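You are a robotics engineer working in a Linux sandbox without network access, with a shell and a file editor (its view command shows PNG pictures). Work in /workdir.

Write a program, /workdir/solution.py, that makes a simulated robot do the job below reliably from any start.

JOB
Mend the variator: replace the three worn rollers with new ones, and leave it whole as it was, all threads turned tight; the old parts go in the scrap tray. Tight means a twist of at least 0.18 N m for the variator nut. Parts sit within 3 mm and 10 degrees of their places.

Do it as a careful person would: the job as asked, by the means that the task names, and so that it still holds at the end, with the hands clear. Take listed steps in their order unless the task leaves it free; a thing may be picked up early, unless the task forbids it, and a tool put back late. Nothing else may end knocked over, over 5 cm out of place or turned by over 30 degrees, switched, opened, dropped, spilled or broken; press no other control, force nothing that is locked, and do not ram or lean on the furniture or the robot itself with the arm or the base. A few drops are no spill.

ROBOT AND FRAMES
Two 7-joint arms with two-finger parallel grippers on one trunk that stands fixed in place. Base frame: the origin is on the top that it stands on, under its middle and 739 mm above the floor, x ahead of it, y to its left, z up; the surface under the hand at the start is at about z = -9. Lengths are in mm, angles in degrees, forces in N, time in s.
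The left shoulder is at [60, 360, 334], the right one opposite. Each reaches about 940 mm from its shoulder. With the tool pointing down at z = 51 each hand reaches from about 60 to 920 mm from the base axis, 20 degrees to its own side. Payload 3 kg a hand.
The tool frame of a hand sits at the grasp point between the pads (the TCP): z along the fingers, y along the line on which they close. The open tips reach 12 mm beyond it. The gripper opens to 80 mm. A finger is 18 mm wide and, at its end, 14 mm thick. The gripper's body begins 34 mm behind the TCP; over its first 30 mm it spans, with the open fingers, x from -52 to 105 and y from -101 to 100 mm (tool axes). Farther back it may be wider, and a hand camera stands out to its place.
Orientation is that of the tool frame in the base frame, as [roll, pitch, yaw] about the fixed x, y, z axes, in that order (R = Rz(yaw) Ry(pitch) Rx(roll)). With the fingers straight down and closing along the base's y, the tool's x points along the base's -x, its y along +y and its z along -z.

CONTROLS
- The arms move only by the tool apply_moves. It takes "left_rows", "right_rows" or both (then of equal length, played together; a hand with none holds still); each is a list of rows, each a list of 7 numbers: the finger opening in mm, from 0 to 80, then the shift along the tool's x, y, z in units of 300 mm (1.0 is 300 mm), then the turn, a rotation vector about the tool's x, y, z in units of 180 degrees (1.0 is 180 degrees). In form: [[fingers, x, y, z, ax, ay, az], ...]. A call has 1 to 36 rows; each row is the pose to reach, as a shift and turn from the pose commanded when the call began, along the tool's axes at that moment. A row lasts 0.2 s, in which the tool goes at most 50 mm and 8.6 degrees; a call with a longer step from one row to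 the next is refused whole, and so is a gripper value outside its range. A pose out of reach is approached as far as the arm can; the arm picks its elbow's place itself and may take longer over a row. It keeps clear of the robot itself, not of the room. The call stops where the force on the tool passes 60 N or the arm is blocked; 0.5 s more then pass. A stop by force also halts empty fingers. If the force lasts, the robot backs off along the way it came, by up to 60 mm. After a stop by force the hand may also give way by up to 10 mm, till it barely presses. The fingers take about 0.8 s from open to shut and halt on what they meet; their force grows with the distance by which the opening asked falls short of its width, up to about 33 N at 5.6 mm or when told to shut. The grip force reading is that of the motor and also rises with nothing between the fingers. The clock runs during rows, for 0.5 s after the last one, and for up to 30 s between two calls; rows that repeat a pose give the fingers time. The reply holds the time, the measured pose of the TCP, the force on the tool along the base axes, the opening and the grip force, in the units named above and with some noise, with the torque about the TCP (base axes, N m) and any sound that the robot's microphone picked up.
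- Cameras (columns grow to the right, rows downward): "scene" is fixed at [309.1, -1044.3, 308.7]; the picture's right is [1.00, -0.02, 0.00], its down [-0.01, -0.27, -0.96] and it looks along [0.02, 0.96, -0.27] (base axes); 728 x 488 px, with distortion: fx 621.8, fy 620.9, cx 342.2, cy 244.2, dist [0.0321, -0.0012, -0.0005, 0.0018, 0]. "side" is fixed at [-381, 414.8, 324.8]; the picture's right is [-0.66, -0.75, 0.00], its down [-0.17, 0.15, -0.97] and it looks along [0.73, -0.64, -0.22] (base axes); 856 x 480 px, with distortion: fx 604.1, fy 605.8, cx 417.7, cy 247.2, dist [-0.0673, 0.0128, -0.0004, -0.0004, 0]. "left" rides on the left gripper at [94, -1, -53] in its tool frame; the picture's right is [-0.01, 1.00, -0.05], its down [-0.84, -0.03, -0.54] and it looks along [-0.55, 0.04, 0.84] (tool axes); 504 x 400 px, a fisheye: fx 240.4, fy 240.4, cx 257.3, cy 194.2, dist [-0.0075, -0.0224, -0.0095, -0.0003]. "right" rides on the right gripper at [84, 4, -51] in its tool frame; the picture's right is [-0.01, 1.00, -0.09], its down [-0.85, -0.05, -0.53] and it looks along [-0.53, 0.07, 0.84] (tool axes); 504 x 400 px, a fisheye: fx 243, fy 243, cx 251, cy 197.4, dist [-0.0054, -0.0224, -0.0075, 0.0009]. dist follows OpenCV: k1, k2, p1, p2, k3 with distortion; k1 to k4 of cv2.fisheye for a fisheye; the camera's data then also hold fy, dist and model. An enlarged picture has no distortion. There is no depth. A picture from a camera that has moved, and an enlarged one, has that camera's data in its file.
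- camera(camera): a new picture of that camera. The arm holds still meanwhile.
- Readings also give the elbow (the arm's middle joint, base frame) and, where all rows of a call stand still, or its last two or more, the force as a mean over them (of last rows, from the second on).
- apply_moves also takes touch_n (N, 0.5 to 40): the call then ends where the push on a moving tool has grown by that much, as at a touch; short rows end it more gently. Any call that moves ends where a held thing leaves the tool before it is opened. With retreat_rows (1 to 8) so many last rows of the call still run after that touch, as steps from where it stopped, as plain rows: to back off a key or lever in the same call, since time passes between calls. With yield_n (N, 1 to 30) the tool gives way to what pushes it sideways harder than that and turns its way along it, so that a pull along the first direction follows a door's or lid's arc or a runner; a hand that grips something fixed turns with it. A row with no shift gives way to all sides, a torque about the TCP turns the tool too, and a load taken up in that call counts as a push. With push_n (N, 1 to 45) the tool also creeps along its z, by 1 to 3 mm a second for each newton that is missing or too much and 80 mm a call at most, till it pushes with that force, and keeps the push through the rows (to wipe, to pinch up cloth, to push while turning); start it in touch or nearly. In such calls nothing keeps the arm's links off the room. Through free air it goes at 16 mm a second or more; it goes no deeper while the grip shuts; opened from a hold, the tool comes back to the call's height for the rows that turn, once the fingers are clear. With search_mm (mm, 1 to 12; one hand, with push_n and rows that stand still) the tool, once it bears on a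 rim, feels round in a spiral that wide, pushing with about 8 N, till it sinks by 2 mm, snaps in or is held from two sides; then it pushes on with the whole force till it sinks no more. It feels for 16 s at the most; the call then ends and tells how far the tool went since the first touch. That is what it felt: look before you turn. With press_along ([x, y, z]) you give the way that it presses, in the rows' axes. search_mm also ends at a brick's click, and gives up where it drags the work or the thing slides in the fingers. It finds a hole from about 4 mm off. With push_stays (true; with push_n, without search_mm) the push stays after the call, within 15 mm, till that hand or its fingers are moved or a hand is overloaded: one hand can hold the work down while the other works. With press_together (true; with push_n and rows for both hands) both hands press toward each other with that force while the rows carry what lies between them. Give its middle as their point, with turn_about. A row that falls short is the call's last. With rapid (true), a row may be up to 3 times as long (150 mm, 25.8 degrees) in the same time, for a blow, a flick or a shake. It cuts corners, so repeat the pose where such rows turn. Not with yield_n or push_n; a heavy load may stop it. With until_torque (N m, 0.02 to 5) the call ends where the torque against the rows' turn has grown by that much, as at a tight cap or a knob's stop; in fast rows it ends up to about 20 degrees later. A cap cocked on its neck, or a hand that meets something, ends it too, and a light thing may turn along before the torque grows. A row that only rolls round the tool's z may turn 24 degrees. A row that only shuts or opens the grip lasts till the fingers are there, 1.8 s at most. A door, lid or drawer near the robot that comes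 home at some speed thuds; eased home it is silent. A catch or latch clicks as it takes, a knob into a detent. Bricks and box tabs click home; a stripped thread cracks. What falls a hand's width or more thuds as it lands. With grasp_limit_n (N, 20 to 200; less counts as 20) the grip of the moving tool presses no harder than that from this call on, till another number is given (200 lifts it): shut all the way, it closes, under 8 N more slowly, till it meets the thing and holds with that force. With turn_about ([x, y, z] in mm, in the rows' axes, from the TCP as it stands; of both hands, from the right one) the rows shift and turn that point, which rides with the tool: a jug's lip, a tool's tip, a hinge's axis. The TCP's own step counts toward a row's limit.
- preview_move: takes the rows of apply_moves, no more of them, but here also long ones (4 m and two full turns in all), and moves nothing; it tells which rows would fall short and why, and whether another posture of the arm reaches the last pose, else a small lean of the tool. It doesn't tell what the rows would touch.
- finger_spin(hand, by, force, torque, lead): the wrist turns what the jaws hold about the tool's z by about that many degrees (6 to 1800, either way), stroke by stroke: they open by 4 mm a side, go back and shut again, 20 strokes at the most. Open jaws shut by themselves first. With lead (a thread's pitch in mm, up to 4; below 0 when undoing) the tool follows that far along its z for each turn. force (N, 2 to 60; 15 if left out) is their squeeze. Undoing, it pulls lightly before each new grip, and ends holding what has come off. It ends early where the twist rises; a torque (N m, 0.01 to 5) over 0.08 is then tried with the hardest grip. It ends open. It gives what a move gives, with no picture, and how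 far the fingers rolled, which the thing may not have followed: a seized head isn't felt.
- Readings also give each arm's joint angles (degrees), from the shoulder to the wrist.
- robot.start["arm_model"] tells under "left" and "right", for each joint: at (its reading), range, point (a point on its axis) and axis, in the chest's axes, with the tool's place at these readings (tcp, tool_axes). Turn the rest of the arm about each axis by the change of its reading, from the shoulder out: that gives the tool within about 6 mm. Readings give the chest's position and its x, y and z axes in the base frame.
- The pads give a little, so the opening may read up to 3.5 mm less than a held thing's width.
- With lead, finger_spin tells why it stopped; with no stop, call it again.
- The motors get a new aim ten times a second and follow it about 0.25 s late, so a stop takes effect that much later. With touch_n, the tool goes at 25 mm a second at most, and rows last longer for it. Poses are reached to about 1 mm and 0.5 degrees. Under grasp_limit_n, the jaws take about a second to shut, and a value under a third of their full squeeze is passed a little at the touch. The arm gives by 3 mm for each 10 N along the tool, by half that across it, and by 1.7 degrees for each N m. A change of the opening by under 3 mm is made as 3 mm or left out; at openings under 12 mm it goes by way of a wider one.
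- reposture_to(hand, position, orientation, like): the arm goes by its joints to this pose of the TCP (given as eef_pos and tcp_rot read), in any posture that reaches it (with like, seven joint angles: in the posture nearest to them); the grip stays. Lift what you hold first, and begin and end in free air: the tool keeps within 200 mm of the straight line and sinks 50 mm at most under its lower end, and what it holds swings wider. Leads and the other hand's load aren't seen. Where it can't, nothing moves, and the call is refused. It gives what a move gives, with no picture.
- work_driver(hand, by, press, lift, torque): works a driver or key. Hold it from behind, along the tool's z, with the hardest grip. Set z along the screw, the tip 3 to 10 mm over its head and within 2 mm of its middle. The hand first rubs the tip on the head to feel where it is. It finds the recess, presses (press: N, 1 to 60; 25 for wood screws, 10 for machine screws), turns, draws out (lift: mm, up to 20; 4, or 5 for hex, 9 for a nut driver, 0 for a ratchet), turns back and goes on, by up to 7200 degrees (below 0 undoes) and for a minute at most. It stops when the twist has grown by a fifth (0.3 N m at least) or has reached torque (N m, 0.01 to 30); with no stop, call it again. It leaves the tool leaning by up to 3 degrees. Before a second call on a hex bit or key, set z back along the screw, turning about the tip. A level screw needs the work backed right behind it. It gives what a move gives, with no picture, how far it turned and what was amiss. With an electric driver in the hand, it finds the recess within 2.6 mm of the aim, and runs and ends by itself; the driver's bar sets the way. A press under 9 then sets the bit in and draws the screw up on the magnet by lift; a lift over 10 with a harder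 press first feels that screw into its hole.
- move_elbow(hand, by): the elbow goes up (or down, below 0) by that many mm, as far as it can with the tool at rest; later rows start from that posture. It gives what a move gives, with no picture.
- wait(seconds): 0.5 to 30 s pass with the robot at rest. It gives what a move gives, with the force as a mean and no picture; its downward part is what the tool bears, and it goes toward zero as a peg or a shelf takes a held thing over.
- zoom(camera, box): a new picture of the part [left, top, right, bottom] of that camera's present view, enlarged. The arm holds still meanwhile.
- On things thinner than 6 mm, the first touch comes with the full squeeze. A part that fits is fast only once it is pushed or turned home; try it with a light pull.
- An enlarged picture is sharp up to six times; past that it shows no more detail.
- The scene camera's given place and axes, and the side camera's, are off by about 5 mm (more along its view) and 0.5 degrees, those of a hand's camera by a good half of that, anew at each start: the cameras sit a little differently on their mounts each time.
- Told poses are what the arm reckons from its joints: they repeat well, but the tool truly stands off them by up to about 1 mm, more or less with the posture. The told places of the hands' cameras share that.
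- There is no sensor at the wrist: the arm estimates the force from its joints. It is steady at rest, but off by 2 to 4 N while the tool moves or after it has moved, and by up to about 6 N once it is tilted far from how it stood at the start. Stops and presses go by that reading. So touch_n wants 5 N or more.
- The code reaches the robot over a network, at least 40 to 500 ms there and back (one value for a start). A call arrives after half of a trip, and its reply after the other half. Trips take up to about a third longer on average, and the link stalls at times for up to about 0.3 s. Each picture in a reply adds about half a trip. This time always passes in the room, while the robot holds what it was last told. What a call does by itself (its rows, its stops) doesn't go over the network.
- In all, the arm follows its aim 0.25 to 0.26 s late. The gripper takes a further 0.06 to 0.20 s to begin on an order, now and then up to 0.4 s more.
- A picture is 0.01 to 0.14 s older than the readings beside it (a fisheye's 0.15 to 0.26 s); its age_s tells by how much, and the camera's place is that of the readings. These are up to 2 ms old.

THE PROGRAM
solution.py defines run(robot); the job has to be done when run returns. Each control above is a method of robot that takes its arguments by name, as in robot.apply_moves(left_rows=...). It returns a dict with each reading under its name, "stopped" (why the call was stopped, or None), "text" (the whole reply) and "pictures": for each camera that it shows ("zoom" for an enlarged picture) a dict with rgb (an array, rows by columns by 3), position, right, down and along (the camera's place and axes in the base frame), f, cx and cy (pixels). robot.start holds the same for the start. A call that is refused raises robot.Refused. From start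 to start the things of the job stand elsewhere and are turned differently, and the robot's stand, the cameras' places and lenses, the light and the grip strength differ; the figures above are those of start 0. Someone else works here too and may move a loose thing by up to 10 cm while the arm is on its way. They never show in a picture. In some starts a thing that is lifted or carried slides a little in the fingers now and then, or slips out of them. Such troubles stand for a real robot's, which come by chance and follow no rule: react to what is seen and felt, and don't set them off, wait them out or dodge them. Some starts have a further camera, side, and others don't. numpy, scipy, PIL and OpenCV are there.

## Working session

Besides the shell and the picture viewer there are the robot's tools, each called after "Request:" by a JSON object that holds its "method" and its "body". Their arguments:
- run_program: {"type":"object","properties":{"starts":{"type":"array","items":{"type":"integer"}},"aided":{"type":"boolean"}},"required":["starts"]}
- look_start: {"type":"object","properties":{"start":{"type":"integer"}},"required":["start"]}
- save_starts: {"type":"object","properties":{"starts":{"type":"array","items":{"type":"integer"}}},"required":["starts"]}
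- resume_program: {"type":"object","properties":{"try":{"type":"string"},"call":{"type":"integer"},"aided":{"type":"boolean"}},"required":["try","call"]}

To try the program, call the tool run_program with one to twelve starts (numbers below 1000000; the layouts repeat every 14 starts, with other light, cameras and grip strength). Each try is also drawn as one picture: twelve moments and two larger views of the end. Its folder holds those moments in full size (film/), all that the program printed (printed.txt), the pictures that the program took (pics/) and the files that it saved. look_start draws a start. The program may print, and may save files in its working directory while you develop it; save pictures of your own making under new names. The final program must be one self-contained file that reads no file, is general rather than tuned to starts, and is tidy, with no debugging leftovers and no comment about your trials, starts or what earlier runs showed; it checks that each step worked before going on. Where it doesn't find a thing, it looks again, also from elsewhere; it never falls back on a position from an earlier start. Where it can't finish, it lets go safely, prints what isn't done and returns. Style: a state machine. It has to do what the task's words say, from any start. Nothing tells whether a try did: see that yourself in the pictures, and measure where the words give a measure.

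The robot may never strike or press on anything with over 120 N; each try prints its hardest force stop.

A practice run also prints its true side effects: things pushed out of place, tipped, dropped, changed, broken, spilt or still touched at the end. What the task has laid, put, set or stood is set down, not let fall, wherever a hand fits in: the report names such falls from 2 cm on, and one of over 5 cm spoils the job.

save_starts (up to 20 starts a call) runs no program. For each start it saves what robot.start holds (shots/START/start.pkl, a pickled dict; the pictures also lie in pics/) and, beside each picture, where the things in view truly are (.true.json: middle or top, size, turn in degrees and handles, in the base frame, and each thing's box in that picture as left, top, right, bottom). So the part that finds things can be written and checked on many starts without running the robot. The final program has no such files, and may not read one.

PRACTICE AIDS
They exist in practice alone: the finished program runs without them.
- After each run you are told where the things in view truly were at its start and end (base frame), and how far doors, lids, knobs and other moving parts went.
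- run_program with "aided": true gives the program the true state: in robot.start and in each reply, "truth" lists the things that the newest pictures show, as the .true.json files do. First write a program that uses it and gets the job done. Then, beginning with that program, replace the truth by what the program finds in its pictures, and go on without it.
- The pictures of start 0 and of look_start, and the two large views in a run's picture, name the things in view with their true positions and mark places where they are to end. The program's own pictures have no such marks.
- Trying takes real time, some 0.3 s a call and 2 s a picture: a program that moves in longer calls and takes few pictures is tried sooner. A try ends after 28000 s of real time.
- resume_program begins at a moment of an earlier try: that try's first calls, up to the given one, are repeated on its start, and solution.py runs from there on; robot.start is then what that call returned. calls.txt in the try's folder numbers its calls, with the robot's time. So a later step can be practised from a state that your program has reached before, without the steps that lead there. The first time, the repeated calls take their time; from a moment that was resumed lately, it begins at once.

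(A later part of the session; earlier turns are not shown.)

View /tmp/m.jpg

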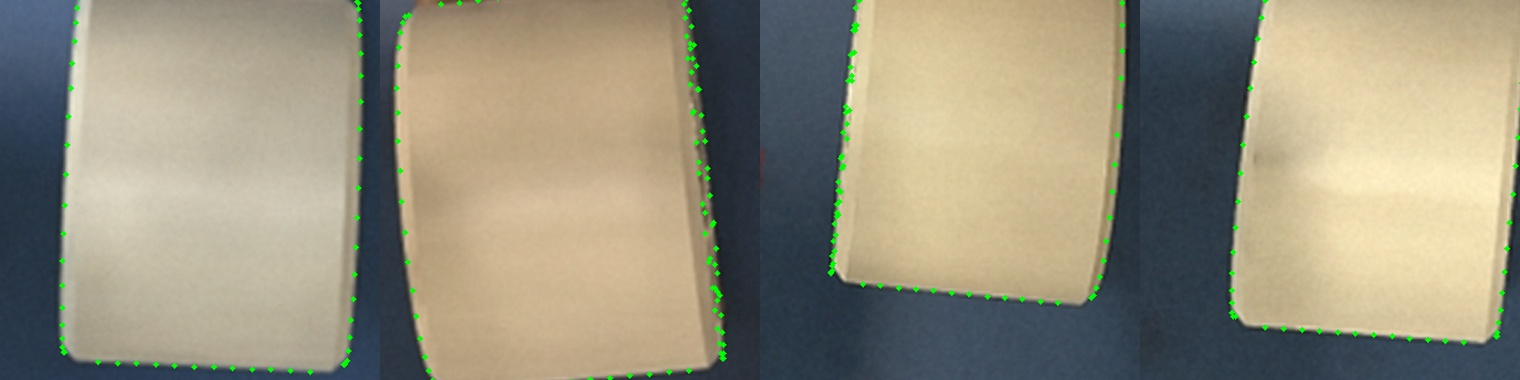

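```bash
cd /workdir; wc dev/p*.py; cat dev/p1_vision.py
```

```text
  541  3104 24720 dev/p1_vision.py
  209  1049  9572 dev/p2_arm.py
  915  5012 45290 dev/p3_job.py
   18    54   971 dev/plot_tight.py
 1683  9219 80553 total
"""Mends a variator.

The left hand takes off the nut, washer, gear and ramp plate and lays them on the roller
board, swaps the worn rollers for new ones, stacks the parts again and tightens the nut.
Things are found with the hand cameras: roughly by colour, then by fitting their edges.
Lengths are in mm and angles in degrees.
"""
import itertools
import math
from collections import Counter
from contextlib import suppress
from dataclasses import dataclass
from enum import Enum, auto

import cv2
import numpy as np
from scipy.optimize import least_squares
from scipy.spatial.transform import Rotation


# ------------------------------------------------------------------------------ geometry

UP = np.array([0.0, 0.0, 1.0])


def about(axis, angle):
    return Rotation.from_euler(axis, angle, degrees=True).as_matrix()


def from_vector(vector):
    return Rotation.from_rotvec(vector, degrees=True).as_matrix()


def to_vector(matrix):
    return Rotation.from_matrix(matrix).as_rotvec(degrees=True)


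def heading(vector):
    return math.degrees(math.atan2(vector[1], vector[0]))


def nearest_turn(angle, wanted, period=360.0):
    """The angle plus as many periods as bring it nearest to the wanted one."""
    return angle + period * round((wanted - angle) / period)


def apart(a, b):
    """Level distance between two points."""
    return math.hypot(a[0] - b[0], a[1] - b[1])


class Pose:
    """A frame: its origin p, and its axes as the columns of R."""

    def __init__(self, p=(0, 0, 0), R=None):
        self.p = np.array(p, float)
        self.R = np.eye(3) if R is None else R

    def __matmul__(self, other):
        return Pose(self.p + self.R @ other.p, self.R @ other.R)

    def inverse(self):
        return Pose(-self.R.T @ self.p, self.R.T)

    def place(self, points):
        return np.asarray(points, float) @ self.R.T + self.p

    def shifted(self, shift):
        return Pose(self.p + shift, self.R)

    def raised(self, height):
        return self.shifted(UP * height)

    def at_height(self, z):
        return self.raised(z - self.p[2])

    def turned(self, axis, angle):
        return Pose(self.p, self.R @ about(axis, angle))

    def levelled(self):
        return Pose(self.p, about("z", self.yaw))

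    @property
    def yaw(self):
        return heading((self.R[0, 0] + self.R[1, 1], self.R[1, 0] - self.R[0, 1]))

    @property
    def tilt(self):
        return math.degrees(math.acos(np.clip(self.R[2, 2], -1, 1)))


# ------------------------------------------------------------------ the variator's design

def circle(radius, z, count):
    """Points on a level circle, and the tangents there."""
    a = np.arange(count) * 2 * math.pi / count
    return (np.c_[radius * np.cos(a), radius * np.sin(a), np.full(count, z)],
            np.c_[-np.sin(a), np.cos(a), np.zeros(count)])


def lines(start, end, count, angles, mirrored=False):
    """Points and tangents of a line that repeats at these angles about z."""
    start, span = np.array(start, float), np.subtract(end, start)
    points = start + span * ((np.arange(count)[:, None] + 0.5) / count)
    tangents = np.tile(span / np.linalg.norm(span), (count, 1))
    copies = [about("z", angle) @ np.diag([1, side, 1])
              for angle in angles for side in ((1, -1) if mirrored else (1,))]
    return np.vstack([points @ c.T for c in copies]), np.vstack([tangents @ c.T for c in copies])


def drum(radius, bottom, top):
    """Points that outline a cylinder on the z axis."""
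    return np.vstack([circle(radius, bottom, 16)[0], circle(radius, top, 16)[0]])


class Shape:
    """A thing's edges, and the cylinders (radius, bottom, top) on its axis that hide them.

    A tube is a cylinder whose outline counts as an edge too. All of them are given in the
    frame lie, if there is one.
    """

    def __init__(self, scale, curves, solids=(), tube=None, lie=None):
        self.points = scale * np.vstack([curve[0] for curve in curves])
        self.tangents = np.vstack([curve[1] for curve in curves])
        self.solids = scale * np.array(solids, float).reshape(-1, 3)
        self.tube = None if tube is None else scale * np.array(tube)
        self.lie = lie or Pose()
        self.middle = self.lie.place(self.points.mean(0))
        self.extent = np.linalg.norm(self.points - self.points.mean(0), axis=1).max()

    def seen_from(self, eye):
        """The edge points, and their tangents, that an eye at this place can see."""
        eye = self.lie.inverse().place(eye)
        rays = eye - self.points
        rise = np.where(np.abs(rays[:, 2]) < 1e-6, 1e-6, rays[:, 2])
        closest = -(self.points * rays)[:, :2].sum(1) / ((rays[:, :2] ** 2).sum(1) + 1e-9)
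        seen = np.ones(len(rays), bool)
        for radius, bottom, top in self.solids:
            ends = (np.array([[bottom], [top]]) - self.points[:, 2]) / rise
            enter, leave = np.maximum(ends.min(0), 0), ends.max(0)
            inner = self.points + np.minimum(np.maximum(closest, enter), leave)[:, None] * rays
            seen &= (leave <= enter) | (np.hypot(inner[:, 0], inner[:, 1]) > radius)
        curves = [(self.points[seen], self.tangents[seen])]
        if self.tube is not None and apart(eye, (0, 0)) > 3 * self.tube[0]:
            radius, bottom, top = self.tube
            side = math.degrees(math.acos(radius / apart(eye, (0, 0))))
            curves.append(lines((radius, 0, bottom), (radius, 0, top), 12,
                                (heading(eye) - side, heading(eye) + side)))
        points, tangents = map(np.vstack, zip(*curves))
        return self.lie.place(points), tangents @ self.lie.R.T


@dataclass(eq=False)
class Part:
    """A loose part. Its frame sits in the middle of its underside."""
    name: str
    shape: Shape
    period: float   # the turn after which it looks the same
    grip: float     # the hand's yaw against the part's, in a grip on two flats
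    facet: float    # the turn from one flat to the next
    seat: float     # height of its underside over the variator's foot
    height: float
    radius: float
    width: float    # across the faces that are gripped
    tips: float     # height of the finger tips over its underside in that grip

    @property
    def patch(self):
        """Points at which its colour is taken."""
        return drum(4, 0.6 * self.height, 0.8 * self.height)

    def turns(self, pose):
        """The pose, turned in small steps to all the ways that the part can look."""
        count = math.ceil(self.period * self.radius / 70)
        return [pose.turned("z", self.period * (k - count // 2) / count) for k in range(count)]

    def outline(self, pose, margin=0.0):
        return pose.place(drum(self.radius + margin, 0, self.height))

    def grasp(self, pose, yaw, lean=0.0):
        """The tool's pose in a grip from above, at about this yaw."""
        tips = pose.p + UP * (self.tips + abs(PAD_CORNER[0] * math.sin(math.radians(lean))))
        yaw = nearest_turn(pose.yaw + self.grip, yaw, self.facet)
        return pointing(tips, yaw, lean, UP * FINGER_TIP)


FINGER_TIP = 12.2
PAD_CORNER = (-9.0, 0.0, FINGER_TIP)
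STACK = ("plate", "gear", "washer", "nut")
SEATS = (0, 60, 120, 180, 240, 300)
POSTS = (30, 150, 270)
TRAY_SIZE, TRAY_FLOOR = (152, 120, 33), 3.0
TRAY_RIM = Shape(1.0, [lines((76, -48, 33), (76, 48, 33), 20, (0, 180)),
                       lines((60, -64, 33), (60, 64, 33), 26, (90, 270))])


class Design:
    """The variator's dimensions at a given scale. Its frame sits on the table, under the shaft."""

    def __init__(self, scale):
        self.scale = scale
        self.shaft_top, self.pitch, self.roller_length = 93.6 * scale, 1.75 * scale, 14.6 * scale
        self.foot = scale * np.array([145, 145, 12.3])
        self.board = scale * np.array([213, 222, 8.9])
        self.board_edges = Shape(scale, [lines((106.5, -105, 8.9), (106.5, 105, 8.9), 32, (0, 180)),
                                         lines((111, -100, 8.9), (111, 100, 8.9), 32, (90, 270))])
        self.bulk = scale * np.vstack([drum(59, 35, 49), drum(52, 51, 61), drum(6, 71, 94)])

        def plate(z):
            top = z + 7.45
            return [circle(51.15, z + 2.45, 72), circle(42.1, z + 5.75, 60),
                    lines((41, 6.85, top), (51.3, 6.85, top), 6, POSTS, True),
                    lines((41, 2.5, top), (51.3, 2.5, top), 4, POSTS, True),
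                    lines((41, 2.5, top), (41, 6.85, top), 3, POSTS, True)]

        def part(name, shape, angles, *sizes):
            return Part(name, shape, *angles, *(scale * size for size in sizes))

        teeth = range(5, 365, 15)
        hub = [circle(13.6, 16.0, 30), circle(6.9, 16.1, 20)]
        gear = [lines((19.3, 0.75, 8.6), (16.4, 1.6, 8.6), 2, teeth, True),
                lines((19.3, -0.5, 8.6), (19.3, 0.5, 8.6), 1, teeth), circle(6.9, 8.5, 36)]
        washer = [circle(13.6, 4.8, 56), circle(6.9, 4.8, 32)]
        nut = [lines((9.34, -5, 9.65), (9.34, 5, 9.65), 9, SEATS), circle(6.2, 9.65, 32)]
        self.parts = {p.name: p for p in (
            part("plate", Shape(scale, plate(0) + hub, [(13.1, 6, 15.7)]),
                 (120, 0, 18), 52.2, 16.2, 51.5, 27.3, 6.7),
            part("gear", Shape(scale, gear), (15, 12.5, 15), 68.5, 8.6, 19.3, 38.6, 0.9),
            part("washer", Shape(scale, washer), (1, 0, 1), 77.1, 4.9, 13.7, 27.2, 0.7),
            part("nut", Shape(scale, nut), (60, 30, 60), 82.0, 9.65, 10.8, 18.7, 1.5))}

        ends = [circle(radius, side * z, count) for side in (-1, 1)
                for radius, z, count in ((9.4, 7.0, 40), (6.2, 7.3, 16))]
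        lying, standing = (Shape(scale, ends, [(9.35, -6.95, 6.95)], (9.7, -6, 6), lie) for lie in
< truncated 79 characters >7.3 * scale)))
        self.roller = part("roller", lying, (180, 90, 180), 35.7, 19.4, 12.2, 19.4, 4.5)
        self.standing_roller = part("roller", standing, (1, 0, 1), 35.7, 14.6, 9.7, 19.4, 4.5)

        body = [lines((72.4, -68, 11.8), (72.4, 68, 11.8), 32, (0, 90, 180, 270)),
                circle(58.8, 35.3, 72), circle(55.8, 49, 72), circle(53.05, 49, 72),
                circle(4.84, 93.6, 24)]
        solids = [(58, 32, 34.8), (5.8, 51, 91)]
        inside = [circle(9.37, 54.8, 20), lines((50, -7, 48.5), (50, 7, 48.5), 3, SEATS),
                  lines((26, 8.65, 44.1), (48, 8.65, 44.1), 5, SEATS, True),
                  lines((26, 10.75, 44.1), (48, 10.75, 44.1), 5, SEATS, True),
                  lines((45, 2, 58.8), (52.15, 2, 58.8), 4, POSTS, True),
                  lines((45, 2, 50.3), (45, 2, 58.8), 3, POSTS, True),
                  lines((52.15, 2, 50.3), (52.15, 2, 58.8), 3, POSTS, True)]
        self.variator = [Shape(scale, body + inside, solids + [(55.3, 32, 42), (9.1, 41, 54.3)])]
        solids += [(55.3, 32, 48.5), (50.5, 52.3, 54.3), (41.5, 52.3, 57.6)]
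        for name in STACK:
            p = self.parts[name]
            solids.append((p.width / 2 / scale, p.seat / scale, (p.seat + p.height) / scale))
            self.variator.append(Shape(scale, body + plate(52.3), solids))

    def seat(self, angle):
        """The pose of a roller in the seat at this angle. A lying roller's y is its axis."""
        return Pose(R=about("z", angle)) @ Pose((31.8 * self.scale, 0, self.roller.seat))


# ------------------------------------------------------------------------------ pictures

def project(lens, points):
    """Pixels of points that are given in a camera's frame."""
    flat, depth = points[..., :2], points[..., 2:]
    if lens.get("model") == "fisheye":
        radius = np.linalg.norm(flat, axis=-1, keepdims=True) + 1e-9
        angle = np.minimum(np.arctan2(radius, depth), 1.3)
        bend = 1 + sum(k * angle ** (2 * i + 2) for i, k in enumerate(lens["dist"]))
        flat = flat / radius * angle * bend
    else:
        flat = flat / np.maximum(depth, 1.0)
    return flat * (lens["f"], lens.get("fy", lens["f"])) + (lens["cx"], lens["cy"])


def camera_pose(picture):
    axes = np.column_stack([picture["right"], picture["down"], picture["along"]])
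    return Pose(picture["position"], Rotation.from_matrix(axes).as_matrix())


def sample(image, pixels, method=cv2.INTER_LINEAR, border=cv2.BORDER_REPLICATE):
    pixels = pixels.astype(np.float32)
    return cv2.remap(image, pixels[..., 0], pixels[..., 1], method, borderMode=border)


def edge_field(tone):
    """For each pixel the doubled direction across its edge, as a complex number up to 1 long."""
    slope = (cv2.Sobel(tone, -1, 1, 0) + 1j * cv2.Sobel(tone, -1, 0, 1)) / 8
    doubled = (slope ** 2).sum(2)
    return doubled / (np.abs(doubled) + 0.009 ** 2)


class View:
    """A hand camera's picture, with the poses of camera and tool and the pixels that count."""

    def __init__(self, picture, camera, tool, opening):
        self.picture, self.camera, self.tool = picture, camera, tool
        self.rgb = np.asarray(picture["rgb"], np.float32)
        self.tone = cv2.GaussianBlur(np.sqrt(self.rgb / 255), (0, 0), 0.9)
        self.open = np.zeros(self.rgb.shape[:2], np.uint8)
        self.open[3:-3, 3:-3] = 1
        half = opening / 2
        for side in (1, -1):
            for outline in (((-0.5, -8), (15, -8), (-0.5, 12.5), (15, 12.5)),
                            ((4, -6), (17, -6), (10, -36), (29, -36))):
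                self.hide(tool.place([(x, side * (half + y), z)
                                      for y, z in outline for x in (-10, 10)]))
        for y in range(-100, 100, 25):
            self.hide(tool.place(list(itertools.product((-25, 25), (y, y + 25), (-33, -60)))))

    def hide(self, points):
        hull = cv2.convexHull(np.clip(self.pixels(points), -9000, 9000).astype(np.int32))
        cv2.fillConvexPoly(self.open, hull, 0)

    def pixels(self, points):
        return project(self.picture, self.camera.inverse().place(points))

    def shows(self, pixels):
        return sample(self.open, pixels, cv2.INTER_NEAREST, cv2.BORDER_CONSTANT) > 0

    def colour(self, points):
        """The median colour at these points, or None if they are hidden."""
        pixels = self.pixels(points)[None]
        colours = sample(self.rgb, pixels)[self.shows(pixels)]
        return np.median(colours, axis=0) if len(colours) else None

    def at_any_size(self, pose):
        """Poses along the line of sight, for a thing whose true size is not known yet."""
        return [pose.shifted((pose.p - self.camera.p) * percent / 100)
                for percent in (4, 2, 6, 0, 8, -2, 10, -4, 12)]

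    def along_sight(self, shape, pose, guess, plumb):
        """The pose moved along the line of sight, till it is plumb or level with a guess."""
        sight = pose.place(shape.middle) - self.camera.p
        normal = sight * (1, 1, 0) if plumb else UP
        miss = guess.place(shape.middle) - pose.place(shape.middle)
        return pose.shifted(sight * (miss @ normal) / (sight @ normal))

    def edges(self, shape, pose):
        """A shape's visible edge points, their tangents, their pixels and the normals there."""
        points, tangents = shape.seen_from(pose.inverse().place(self.camera.p))
        pixels = self.pixels(pose.place(points))
        along = self.pixels(pose.place(points + 0.1 * tangents)) - pixels
        normals = along[:, ::-1] * (-1, 1) / (np.linalg.norm(along, axis=1, keepdims=True) + 1e-9)
        shown = self.shows(pixels[None])[0]
        return points[shown], tangents[shown], pixels[shown], normals[shown]


class Chart:
    """A square patch of a view, redrawn to scale on the x-y plane of a frame."""

    def __init__(self, view, frame, half, cell):
        self.frame, self.cell, self.middle = frame, cell, math.ceil(half / cell)
        self.points = self.point(*np.indices((2 * self.middle + 1,) * 2))
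        pixels = view.pixels(self.points)
        self.rgb, self.open = sample(view.rgb, pixels), view.shows(pixels)
        self.tone = cv2.GaussianBlur(sample(view.tone, pixels), (0, 0), 0.6)

    def point(self, row, column):
        cells = np.stack([column - self.middle, row - self.middle, 0 * row], -1)
        return self.frame.place(cells * self.cell)

    def contrast(self):
        """How much each cell differs from what is usual around it."""
        usual = cv2.medianBlur((255 * self.tone).astype(np.uint8), 31) / 255
        return np.linalg.norm(self.tone - usual, axis=2)


# ------------------------------------------------------------------------ finding things

BLUE, RED, YELLOW = (2, 0), (0, 1), (1, 2)      # the two channels whose ratio tells the colour


def ramp(values, low, high):
    return np.clip((values - low) / (high - low), 0, 1).astype(np.float32)


def tint(rgb, channel, other):
    return np.log((rgb[..., channel] + 4) / (rgb[..., other] + 4))


def peaks(scores, count, spacing):
    """The rows and columns of the highest scores that lie this many cells apart."""
    scores = scores.astype(np.float32)
    for _ in range(count):
        row, column = np.unravel_index(scores.argmax(), scores.shape)
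        yield row, column
        cv2.circle(scores, (int(column), int(row)), int(spacing), -9, -1)


def find_slabs(view, middle, half, colour, size, hole=0.0, count=1):
    """Boxes of a colour, with a round thing on them if a hole is given: (score, pose)."""
    chart, top = (Chart(view, Pose(middle).raised(z), half, 2.5) for z in (0, size[2]))
    shown = (chart.open & top.open).astype(np.float32)
    tints = [tint(layer.rgb, *colour) for layer in (chart, top)]
    coloured = ramp(np.minimum(*tints) - np.percentile(tints[0][chart.open], 40), 0.17, 0.4) * shown
    reach = int(math.hypot(*size[:2]) / 2 / chart.cell) + 10
    y, x = (np.indices((2 * reach + 1,) * 2) - reach) * chart.cell

    def share(region, least):
        kernel = region.astype(np.float32) / region.sum()
        sums = [cv2.filter2D(a, -1, kernel, borderType=cv2.BORDER_CONSTANT)
                for a in (coloured, shown)]
        return sums[0] / np.maximum(sums[1], least)

    core = share(np.hypot(x, y) < 0.7 * hole, 0.3) if hole else 0
    yaws = range(0, 90 if size[0] == size[1] else 180, 3)
    scores = []
    for yaw in yaws:
        c, s = math.cos(math.radians(yaw)), math.sin(math.radians(yaw))
        beyond = np.maximum(abs(c * x + s * y) - size[0] / 2, abs(c * y - s * x) - size[1] / 2)
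        scores.append(share((abs(beyond + 10) < 10) & (np.hypot(x, y) >= hole), 0.7)
                      - share(abs(beyond - 8) < 8, 0.3) - 0.35 * core)
    best, turn = np.max(scores, 0), np.argmax(scores, 0)
    return [(best[cell], Pose(chart.point(*cell), about("z", yaws[turn[cell]])))
            for cell in peaks(best, count, 30)]


def find_blobs(view, middle, half, radius, count):
    """The places where something of about this radius stands out from what is around it."""
    chart = Chart(view, Pose(middle), half, radius / 5)
    odd = ramp(chart.contrast(), 0.03, 0.25)
    distance = np.hypot(*(np.indices((21, 21)) - 10))
    core, ring = distance <= 4, abs(distance - 9) <= 1
    scores = cv2.filter2D(odd, -1, core / core.sum() - 1.5 * ring / ring.sum()) * chart.open
    return [chart.point(*cell) for cell in peaks(scores, count, 8) if scores[cell] > 0.12]


def search(view, shape, guesses, radius, cell, count=1):
    """Slides each guessed pose over the level within a radius; gives the best-matching poses."""
    middle = guesses[0].place(shape.middle)
    chart = Chart(view, Pose(middle), radius + 1.6 * shape.extent + 10, cell)
    field = (edge_field(chart.tone) * chart.open).astype(np.complex64)
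    span = int(radius / cell)
    eye = view.camera.p

    def on_chart(points):
        landed = eye + (points - eye) * ((middle[2] - eye[2]) / (points[:, 2:] - eye[2]))
        return (landed - middle)[:, :2] / cell + chart.middle

    scores = []
    for guess in guesses:
        points, tangents = shape.seen_from(guess.inverse().place(eye))
        spots = on_chart(guess.place(points))
        along = (on_chart(guess.place(points + 0.1 * tangents)) - spots) @ (1, 1j)
        wanted = (-np.exp(-2j * np.angle(along))).astype(np.complex64)
        total = np.zeros((2 * span + 1,) * 2, np.float32)
        for (x, y), direction in zip(np.rint(spots).astype(int), wanted):
            if span <= min(x, y) and max(x, y) < len(field) - span:
                total += (field[y - span:y + span + 1, x - span:x + span + 1] * direction).real
        scores.append(total / len(points))
    best, which = np.max(scores, 0), np.argmax(scores, 0)
    return [guesses[which[row, column]].shifted(cell * np.array([column - span, row - span, 0]))
            for row, column in peaks(best, count, 2 / cell)]


def edge_offsets(view, pixels, normals, reach):
    """How far along each normal the nearest clear edge lies, in pixels, and how clear it is."""
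    steps = np.arange(-math.ceil(reach) - 1, math.ceil(reach) + 1.1, 0.5)
    line = pixels[:, None] + steps[:, None] * normals[:, None]
    sideways = (normals[:, ::-1] * (-1, 1))[:, None]
    profile = sum(sample(view.tone, line + k * sideways, cv2.INTER_CUBIC) for k in (-1.5, 0, 1.5))
    slope = np.linalg.norm(profile[:, 2:] - profile[:, :-2], axis=2) / 3
    before, here, after, steps = slope[:, :-2], slope[:, 1:-1], slope[:, 2:], steps[2:-2]
    merit = here * (here > before) * (here >= after) * np.exp(-(steps / reach) ** 2)
    best = np.arange(len(pixels)), merit.argmax(1)
    curve = np.minimum(before[best] - 2 * here[best] + after[best], -1e-9)
    offsets = steps[best[1]] + np.clip(0.25 * (before[best] - after[best]) / curve, -0.3, 0.3)
    return offsets, ramp(merit[best], 0.004, 0.02)


def refine(view, shape, pose, spread, axes=None):
    """Fits a shape's edges to a view: (the share of them that is seen, the pose).

    spread tells how far the pose may be off along and about each of the given axes.
    """
    axes = np.eye(3) if axes is None else axes
    pivot = pose.place(shape.middle)
    stiffness = np.diag(1 / np.array(spread, float) ** 2)
    per_mm = view.picture["f"] / max(view.camera.inverse().place(pivot)[2], 1.0)

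    def moved(change):
        turn = from_vector(axes @ change[3:])
        return Pose(pivot + axes @ change[:3] + turn @ (pose.p - pivot), turn @ pose.R)

    change = np.zeros(6)
    for reach in (2.0, 1.4, 1.0, 0.7, 0.5, 0.4):
        points, _, pixels, normals = view.edges(shape, moved(change))
        if len(points) < 20:
            return 0.0, pose
        reach = max(reach * per_mm, 1.5)
        offsets, clear = edge_offsets(view, pixels, normals, reach)

        def misses(trial):
            return ((view.pixels(moved(trial).place(points)) - pixels) * normals).sum(1) - offsets

        for _ in range(3):
            miss = misses(change)
            slopes = np.column_stack([(misses(change + d) - miss) * 100 for d in np.eye(6) / 100])
            weighted = slopes.T * clear / (1 + (3 * miss / reach) ** 2) / (0.3 * per_mm) ** 2
            change = change - np.linalg.solve(weighted @ slopes + stiffness,
                                              weighted @ miss + stiffness @ change)
    points, _, pixels, normals = view.edges(shape, moved(change))
    if len(points) < 20:
        return 0.0, pose
    columns, rows = np.rint(pixels).astype(int).T
    agreement = edge_field(view.tone)[rows, columns] * np.conj(normals @ (1, 1j)) ** 2
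    return float(agreement.real.mean()), moved(change)


def match(view, shape, guesses, radius, spread, axes=None, cell=0.4):
    """The best fit of a shape near any of the guessed poses: (score, pose)."""
    fits = [refine(view, shape, pose, spread, axes)
            for pose in search(view, shape, guesses, radius, cell, count=3)]
    return max(fits, key=lambda fit: fit[0])


def calibrate(mount, sightings):
    """The camera's true mount and the variator's scale and pose, from views all round it.

    Each sighting is a view, and the pose in it of the design at scale 1.
    """
    tip = Pose(UP * Design(1.0).shaft_top)
    first = sightings[0][1] @ tip

    def unpack(v):
        return (mount @ Pose(v[:3], from_vector(v[3:6])), 1 + v[6],
                Pose(first.p + v[7:10], from_vector(v[10:]) @ first.R))

    def misses(v):
        true_mount, scale, top = unpack(v)
        rows = [v[:3] / (1.5, 1.5, 8.0), v[3:6] / 0.3]
        for view, pose in sightings:
            seen = view.camera.inverse() @ pose @ tip
            seen = view.tool @ true_mount @ Pose(scale * seen.p, seen.R)
            rows += [(seen.p - top.p) / 0.3, to_vector(seen.R @ top.R.T) / 0.15]
        return np.concatenate(rows)

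    true_mount, scale, top = unpack(least_squares(misses, np.zeros(13), loss="soft_l1").x)
    return true_mount, scale, top.levelled().raised(-scale * tip.p[2])
```

```bash
cd /workdir; cat dev/p2_arm.py
```

```text
# ------------------------------------------------------------------------------- the arms

class Setback(Exception):
    """A step did not work; the job takes stock and tries again."""


class OutOfReach(Setback):
    """The arm finds no posture for a pose."""


def pointing(place, yaw, lean=0.0, point=(0, 0, 0)):
    """The pose that puts a point of the tool at a place, with the fingers down.

    The hand's camera faces the yaw, and a lean lifts it.
    """
    axes = about("z", yaw) @ np.diag([-1.0, 1.0, -1.0]) @ about("y", lean)
    return Pose(place - axes @ point, axes)


def facing(tool):
    return heading(tool.R[:, 1]) - 90


def leaning(tool):
    return math.degrees(math.asin(tool.R[2, 0]))


def gap(a, b):
    """The distance and the angle between two poses."""
    return np.linalg.norm(a.p - b.p), np.linalg.norm(to_vector(a.R.T @ b.R))


def between(start, end, step, turn=8.0):
    """Poses that lead straight from one to another, at most a step and a turn apart."""
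    distance, angle = gap(start, end)
    count = max(1, math.ceil(distance / step), math.ceil(angle / turn))
    swing = to_vector(start.R.T @ end.R)
    return [Pose(start.p + share * (end.p - start.p), start.R @ from_vector(share * swing))
            for share in np.arange(1, count + 1) / count]


def in_way(tool, opening, points):
    """How many of the points lie where the fingers or the gripper's body would be."""
    x, y, z = tool.inverse().place(points).T
    fingers = (abs(x) < 11) & (abs(y) < opening / 2 + 15.5) & (z < FINGER_TIP)
    return np.count_nonzero(fingers | (abs(x - 28) < 84) & (abs(y) < 105) & (z < -30))


class Arm:
    """One arm with its gripper and its camera."""

    STRIDE = 30.0       # length of a row in free air
    TOUCH = 7.0         # the rise in force that counts as a touch

    def __init__(self, robot, side, space):
        self.robot, self.side, self.space = robot, side, space
        self.headroom, self.torques = 380.0, []
        self.read(robot.start)
        self.opening = 80.0
        self.lens = robot.start["pictures"][side]
        self.mount = self.pose.inverse() @ camera_pose(self.lens)
        model = robot.start["arm_model"][side]
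        self.shoulder = np.add(robot.start["chest position"], model["point"][0])
        self.sense = 1 if side == "left" else -1
        self.twists = sorted(self.sense * end for end in model["range"][6])

    def read(self, reply):
        def reading(name):
            return reply[f"{self.side}_{name}"]

        self.pose = Pose(reading("eef_pos"), about("xyz", reading("tcp_rot")))
        self.width, self.joints = reading("width"), reading("joint angles")
        self.push = reading("contact_force")[2]
        self.torques.append(reading("moment")[2])

    def rows(self, poses):
        steps = [self.pose.inverse() @ pose for pose in poses]
        return [[self.opening, *(step.p / 300), *(to_vector(step.R) / 180)] for step in steps]

    def send(self, rows, **limits):
        """Plays rows; tells whether they ran to their end."""
        reply = self.robot.apply_moves(**{f"{self.side}_rows": np.array(rows).tolist()}, **limits)
        self.read(reply)
        return not reply["stopped"]

    def reaches(self, poses):
        try:
            reply = self.robot.preview_move(
                **{f"{self.side}_rows": np.array(self.rows(poses)).tolist()})
        except self.robot.Refused:
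            return False
        return "fall short" not in reply["text"]

    def follow(self, corners, step=STRIDE):
        """Goes through free air by way of these poses."""
        poses = [pose for start, end in zip([self.pose] + corners, corners)
                 for pose in between(start, end, step)] + corners[-1:]
        for first in range(0, len(poses), 20):
            leg = poses[first:first + 20]
            if not self.send(self.rows(leg)) or max(gap(self.pose, leg[-1])) > 7:
                raise Setback(f"the {self.side} arm was held up")

    def move(self, goal, step=15.0):
        self.follow([goal], step)

    def creep(self, goal, step=1.5):
        """Goes slowly toward a pose; tells whether it got there without a touch."""
        while True:
            poses = between(self.pose, goal, step)
            if not self.send(self.rows(poses[:36]), touch_n=self.TOUCH):
                return False
            if len(poses) <= 36:
                return True

    def drag(self, goal):
        """Moves to a pose against friction, and then takes back what the arm has given."""
        given = np.zeros(3)
        for _ in range(3):
            if gap(self.pose, goal)[0] > 4 > np.linalg.norm(given) / 4:
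                ran = self.send(self.rows(between(self.pose, goal, 6)))
                given = ran * (given + goal.p - self.pose.p)
        self.send(self.rows(between(self.pose, self.pose.shifted(-given), 6)))

    def jaws(self, opening):
        self.opening = float(opening)
        self.send(self.rows([self.pose] * 2))

    def roll(self, angle, advance=0.0, step=20.0, **limits):
        """Turns about the tool's z while it advances along it; tells whether nothing stopped it."""
        count = math.ceil(abs(angle) / step)
        return self.send([[self.opening, 0, 0, share * advance / 300, 0, 0, share * angle / 180]
                          for share in np.arange(1, count + 1) / count], **limits)

    def easy_yaw(self, place):
        """The yaw at which the wrist is in the middle of its range over a place."""
        return heading(place - self.shoulder) + np.mean(self.twists)

    def swing(self, pose, twist, swivel=0.0):
        """Goes to a pose by the joints, with about this twist of the wrist and of the upper arm."""
        azimuth = heading(pose.p - self.shoulder)
        twist = np.clip(twist, self.twists[0] + 45, self.twists[1] - 45)
        like = [-self.sense * azimuth - swivel, 10, swivel, 120, 0, 55, self.sense * twist]
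        try:
            self.read(self.robot.reposture_to(
                hand=self.side, position=pose.p.tolist(), like=[float(angle) for angle in like],
                orientation=Rotation.from_matrix(pose.R).as_euler("xyz", True).tolist()))
        except self.robot.Refused:
            return False
        return max(gap(self.pose, pose)) < 5

    def unwind(self):
        """Takes an easy posture at the place where the hand is."""
        return self.swing(pointing(self.pose.p, self.easy_yaw(self.pose.p)), np.mean(self.twists))

    def approach(self, pose, height):
        """The way from the arm's free space to a pose, by way of a point at a height over it."""
        return [Pose(np.clip(pose.p, *self.space), pose.R),
                pose.at_height(max(pose.p[2], height)), pose]

    def short_cut(self, poses, height):
        """Goes straight over to the first of the poses, if the arm's posture suits them all."""
        goal = poses[0]
        twist = (self.sense * self.joints[6] + nearest_turn(facing(goal) - facing(self.pose), 0)
                 + heading(self.pose.p - self.shoulder) - heading(goal.p - self.shoulder))
        if abs(self.joints[2]) > 50 or not self.twists[0] + 15 < twist < self.twists[1] - 15:
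            return False
        start, end = self.approach(self.pose, self.headroom)[1], self.approach(goal, height)[1]
        halfway = Pose((start.p + end.p) / 2, start.R @ from_vector(to_vector(start.R.T @ end.R) / 2))
        route = [start, halfway.at_height(max(start.p[2], end.p[2])), end, goal]
        if not self.reaches(route + poses[1:]):
            return False
        self.headroom = height
        self.follow(route)
        return True

    def travel(self, options, height):
        """Goes to the first pose of an option whose poses are all in reach; gives its number."""
        if self.short_cut(options[0], height):
            return 0
        self.follow(self.approach(self.pose, self.headroom)[1::-1])
        self.headroom = height
        for swivel, (number, poses) in itertools.product((0, -35, 35), enumerate(options)):
            stage, *route = self.approach(poses[0], height)
            twist = facing(stage) - heading(poses[0].p - self.shoulder)
            twists = [nearest_turn(twist, np.mean(self.twists) + slack) for slack in (0, -45, 45)]
            for twist, lean in dict.fromkeys(itertools.product(twists, (round(leaning(stage)), 0))):
                posture = pointing(stage.p, facing(stage), lean), twist, swivel
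                staged = self.swing(*posture) or self.unwind() and self.swing(*posture)
                if staged and self.reaches(route + poses[1:]):
                    self.follow(route)
                    return number
        raise OutOfReach(f"the {self.side} arm does not reach {options[0][0].p.round()}")

    def look(self, points=None):
        """A view from the hand's camera, enlarged to the given points."""
        camera = self.pose @ self.mount
        if points is None:
            picture = self.robot.camera(camera=self.side)["pictures"][self.side]
        else:
            pixels = project(self.lens, camera.inverse().place(points))
            size = np.array(np.shape(self.lens["rgb"])[1::-1]) - 1
            low, high = np.clip(pixels.min(0), 0, size), np.clip(pixels.max(0), 0, size)
            side = np.clip((high - low).max(), 60, size.min())
            corner = np.clip((low + high - side) / 2, 0, size - side)
            box = [int(v) for v in (*corner, *(corner + side))]
            picture = self.robot.zoom(camera=self.side, box=box)["pictures"]["zoom"]
        return View(picture, camera, self.pose, self.width)
```

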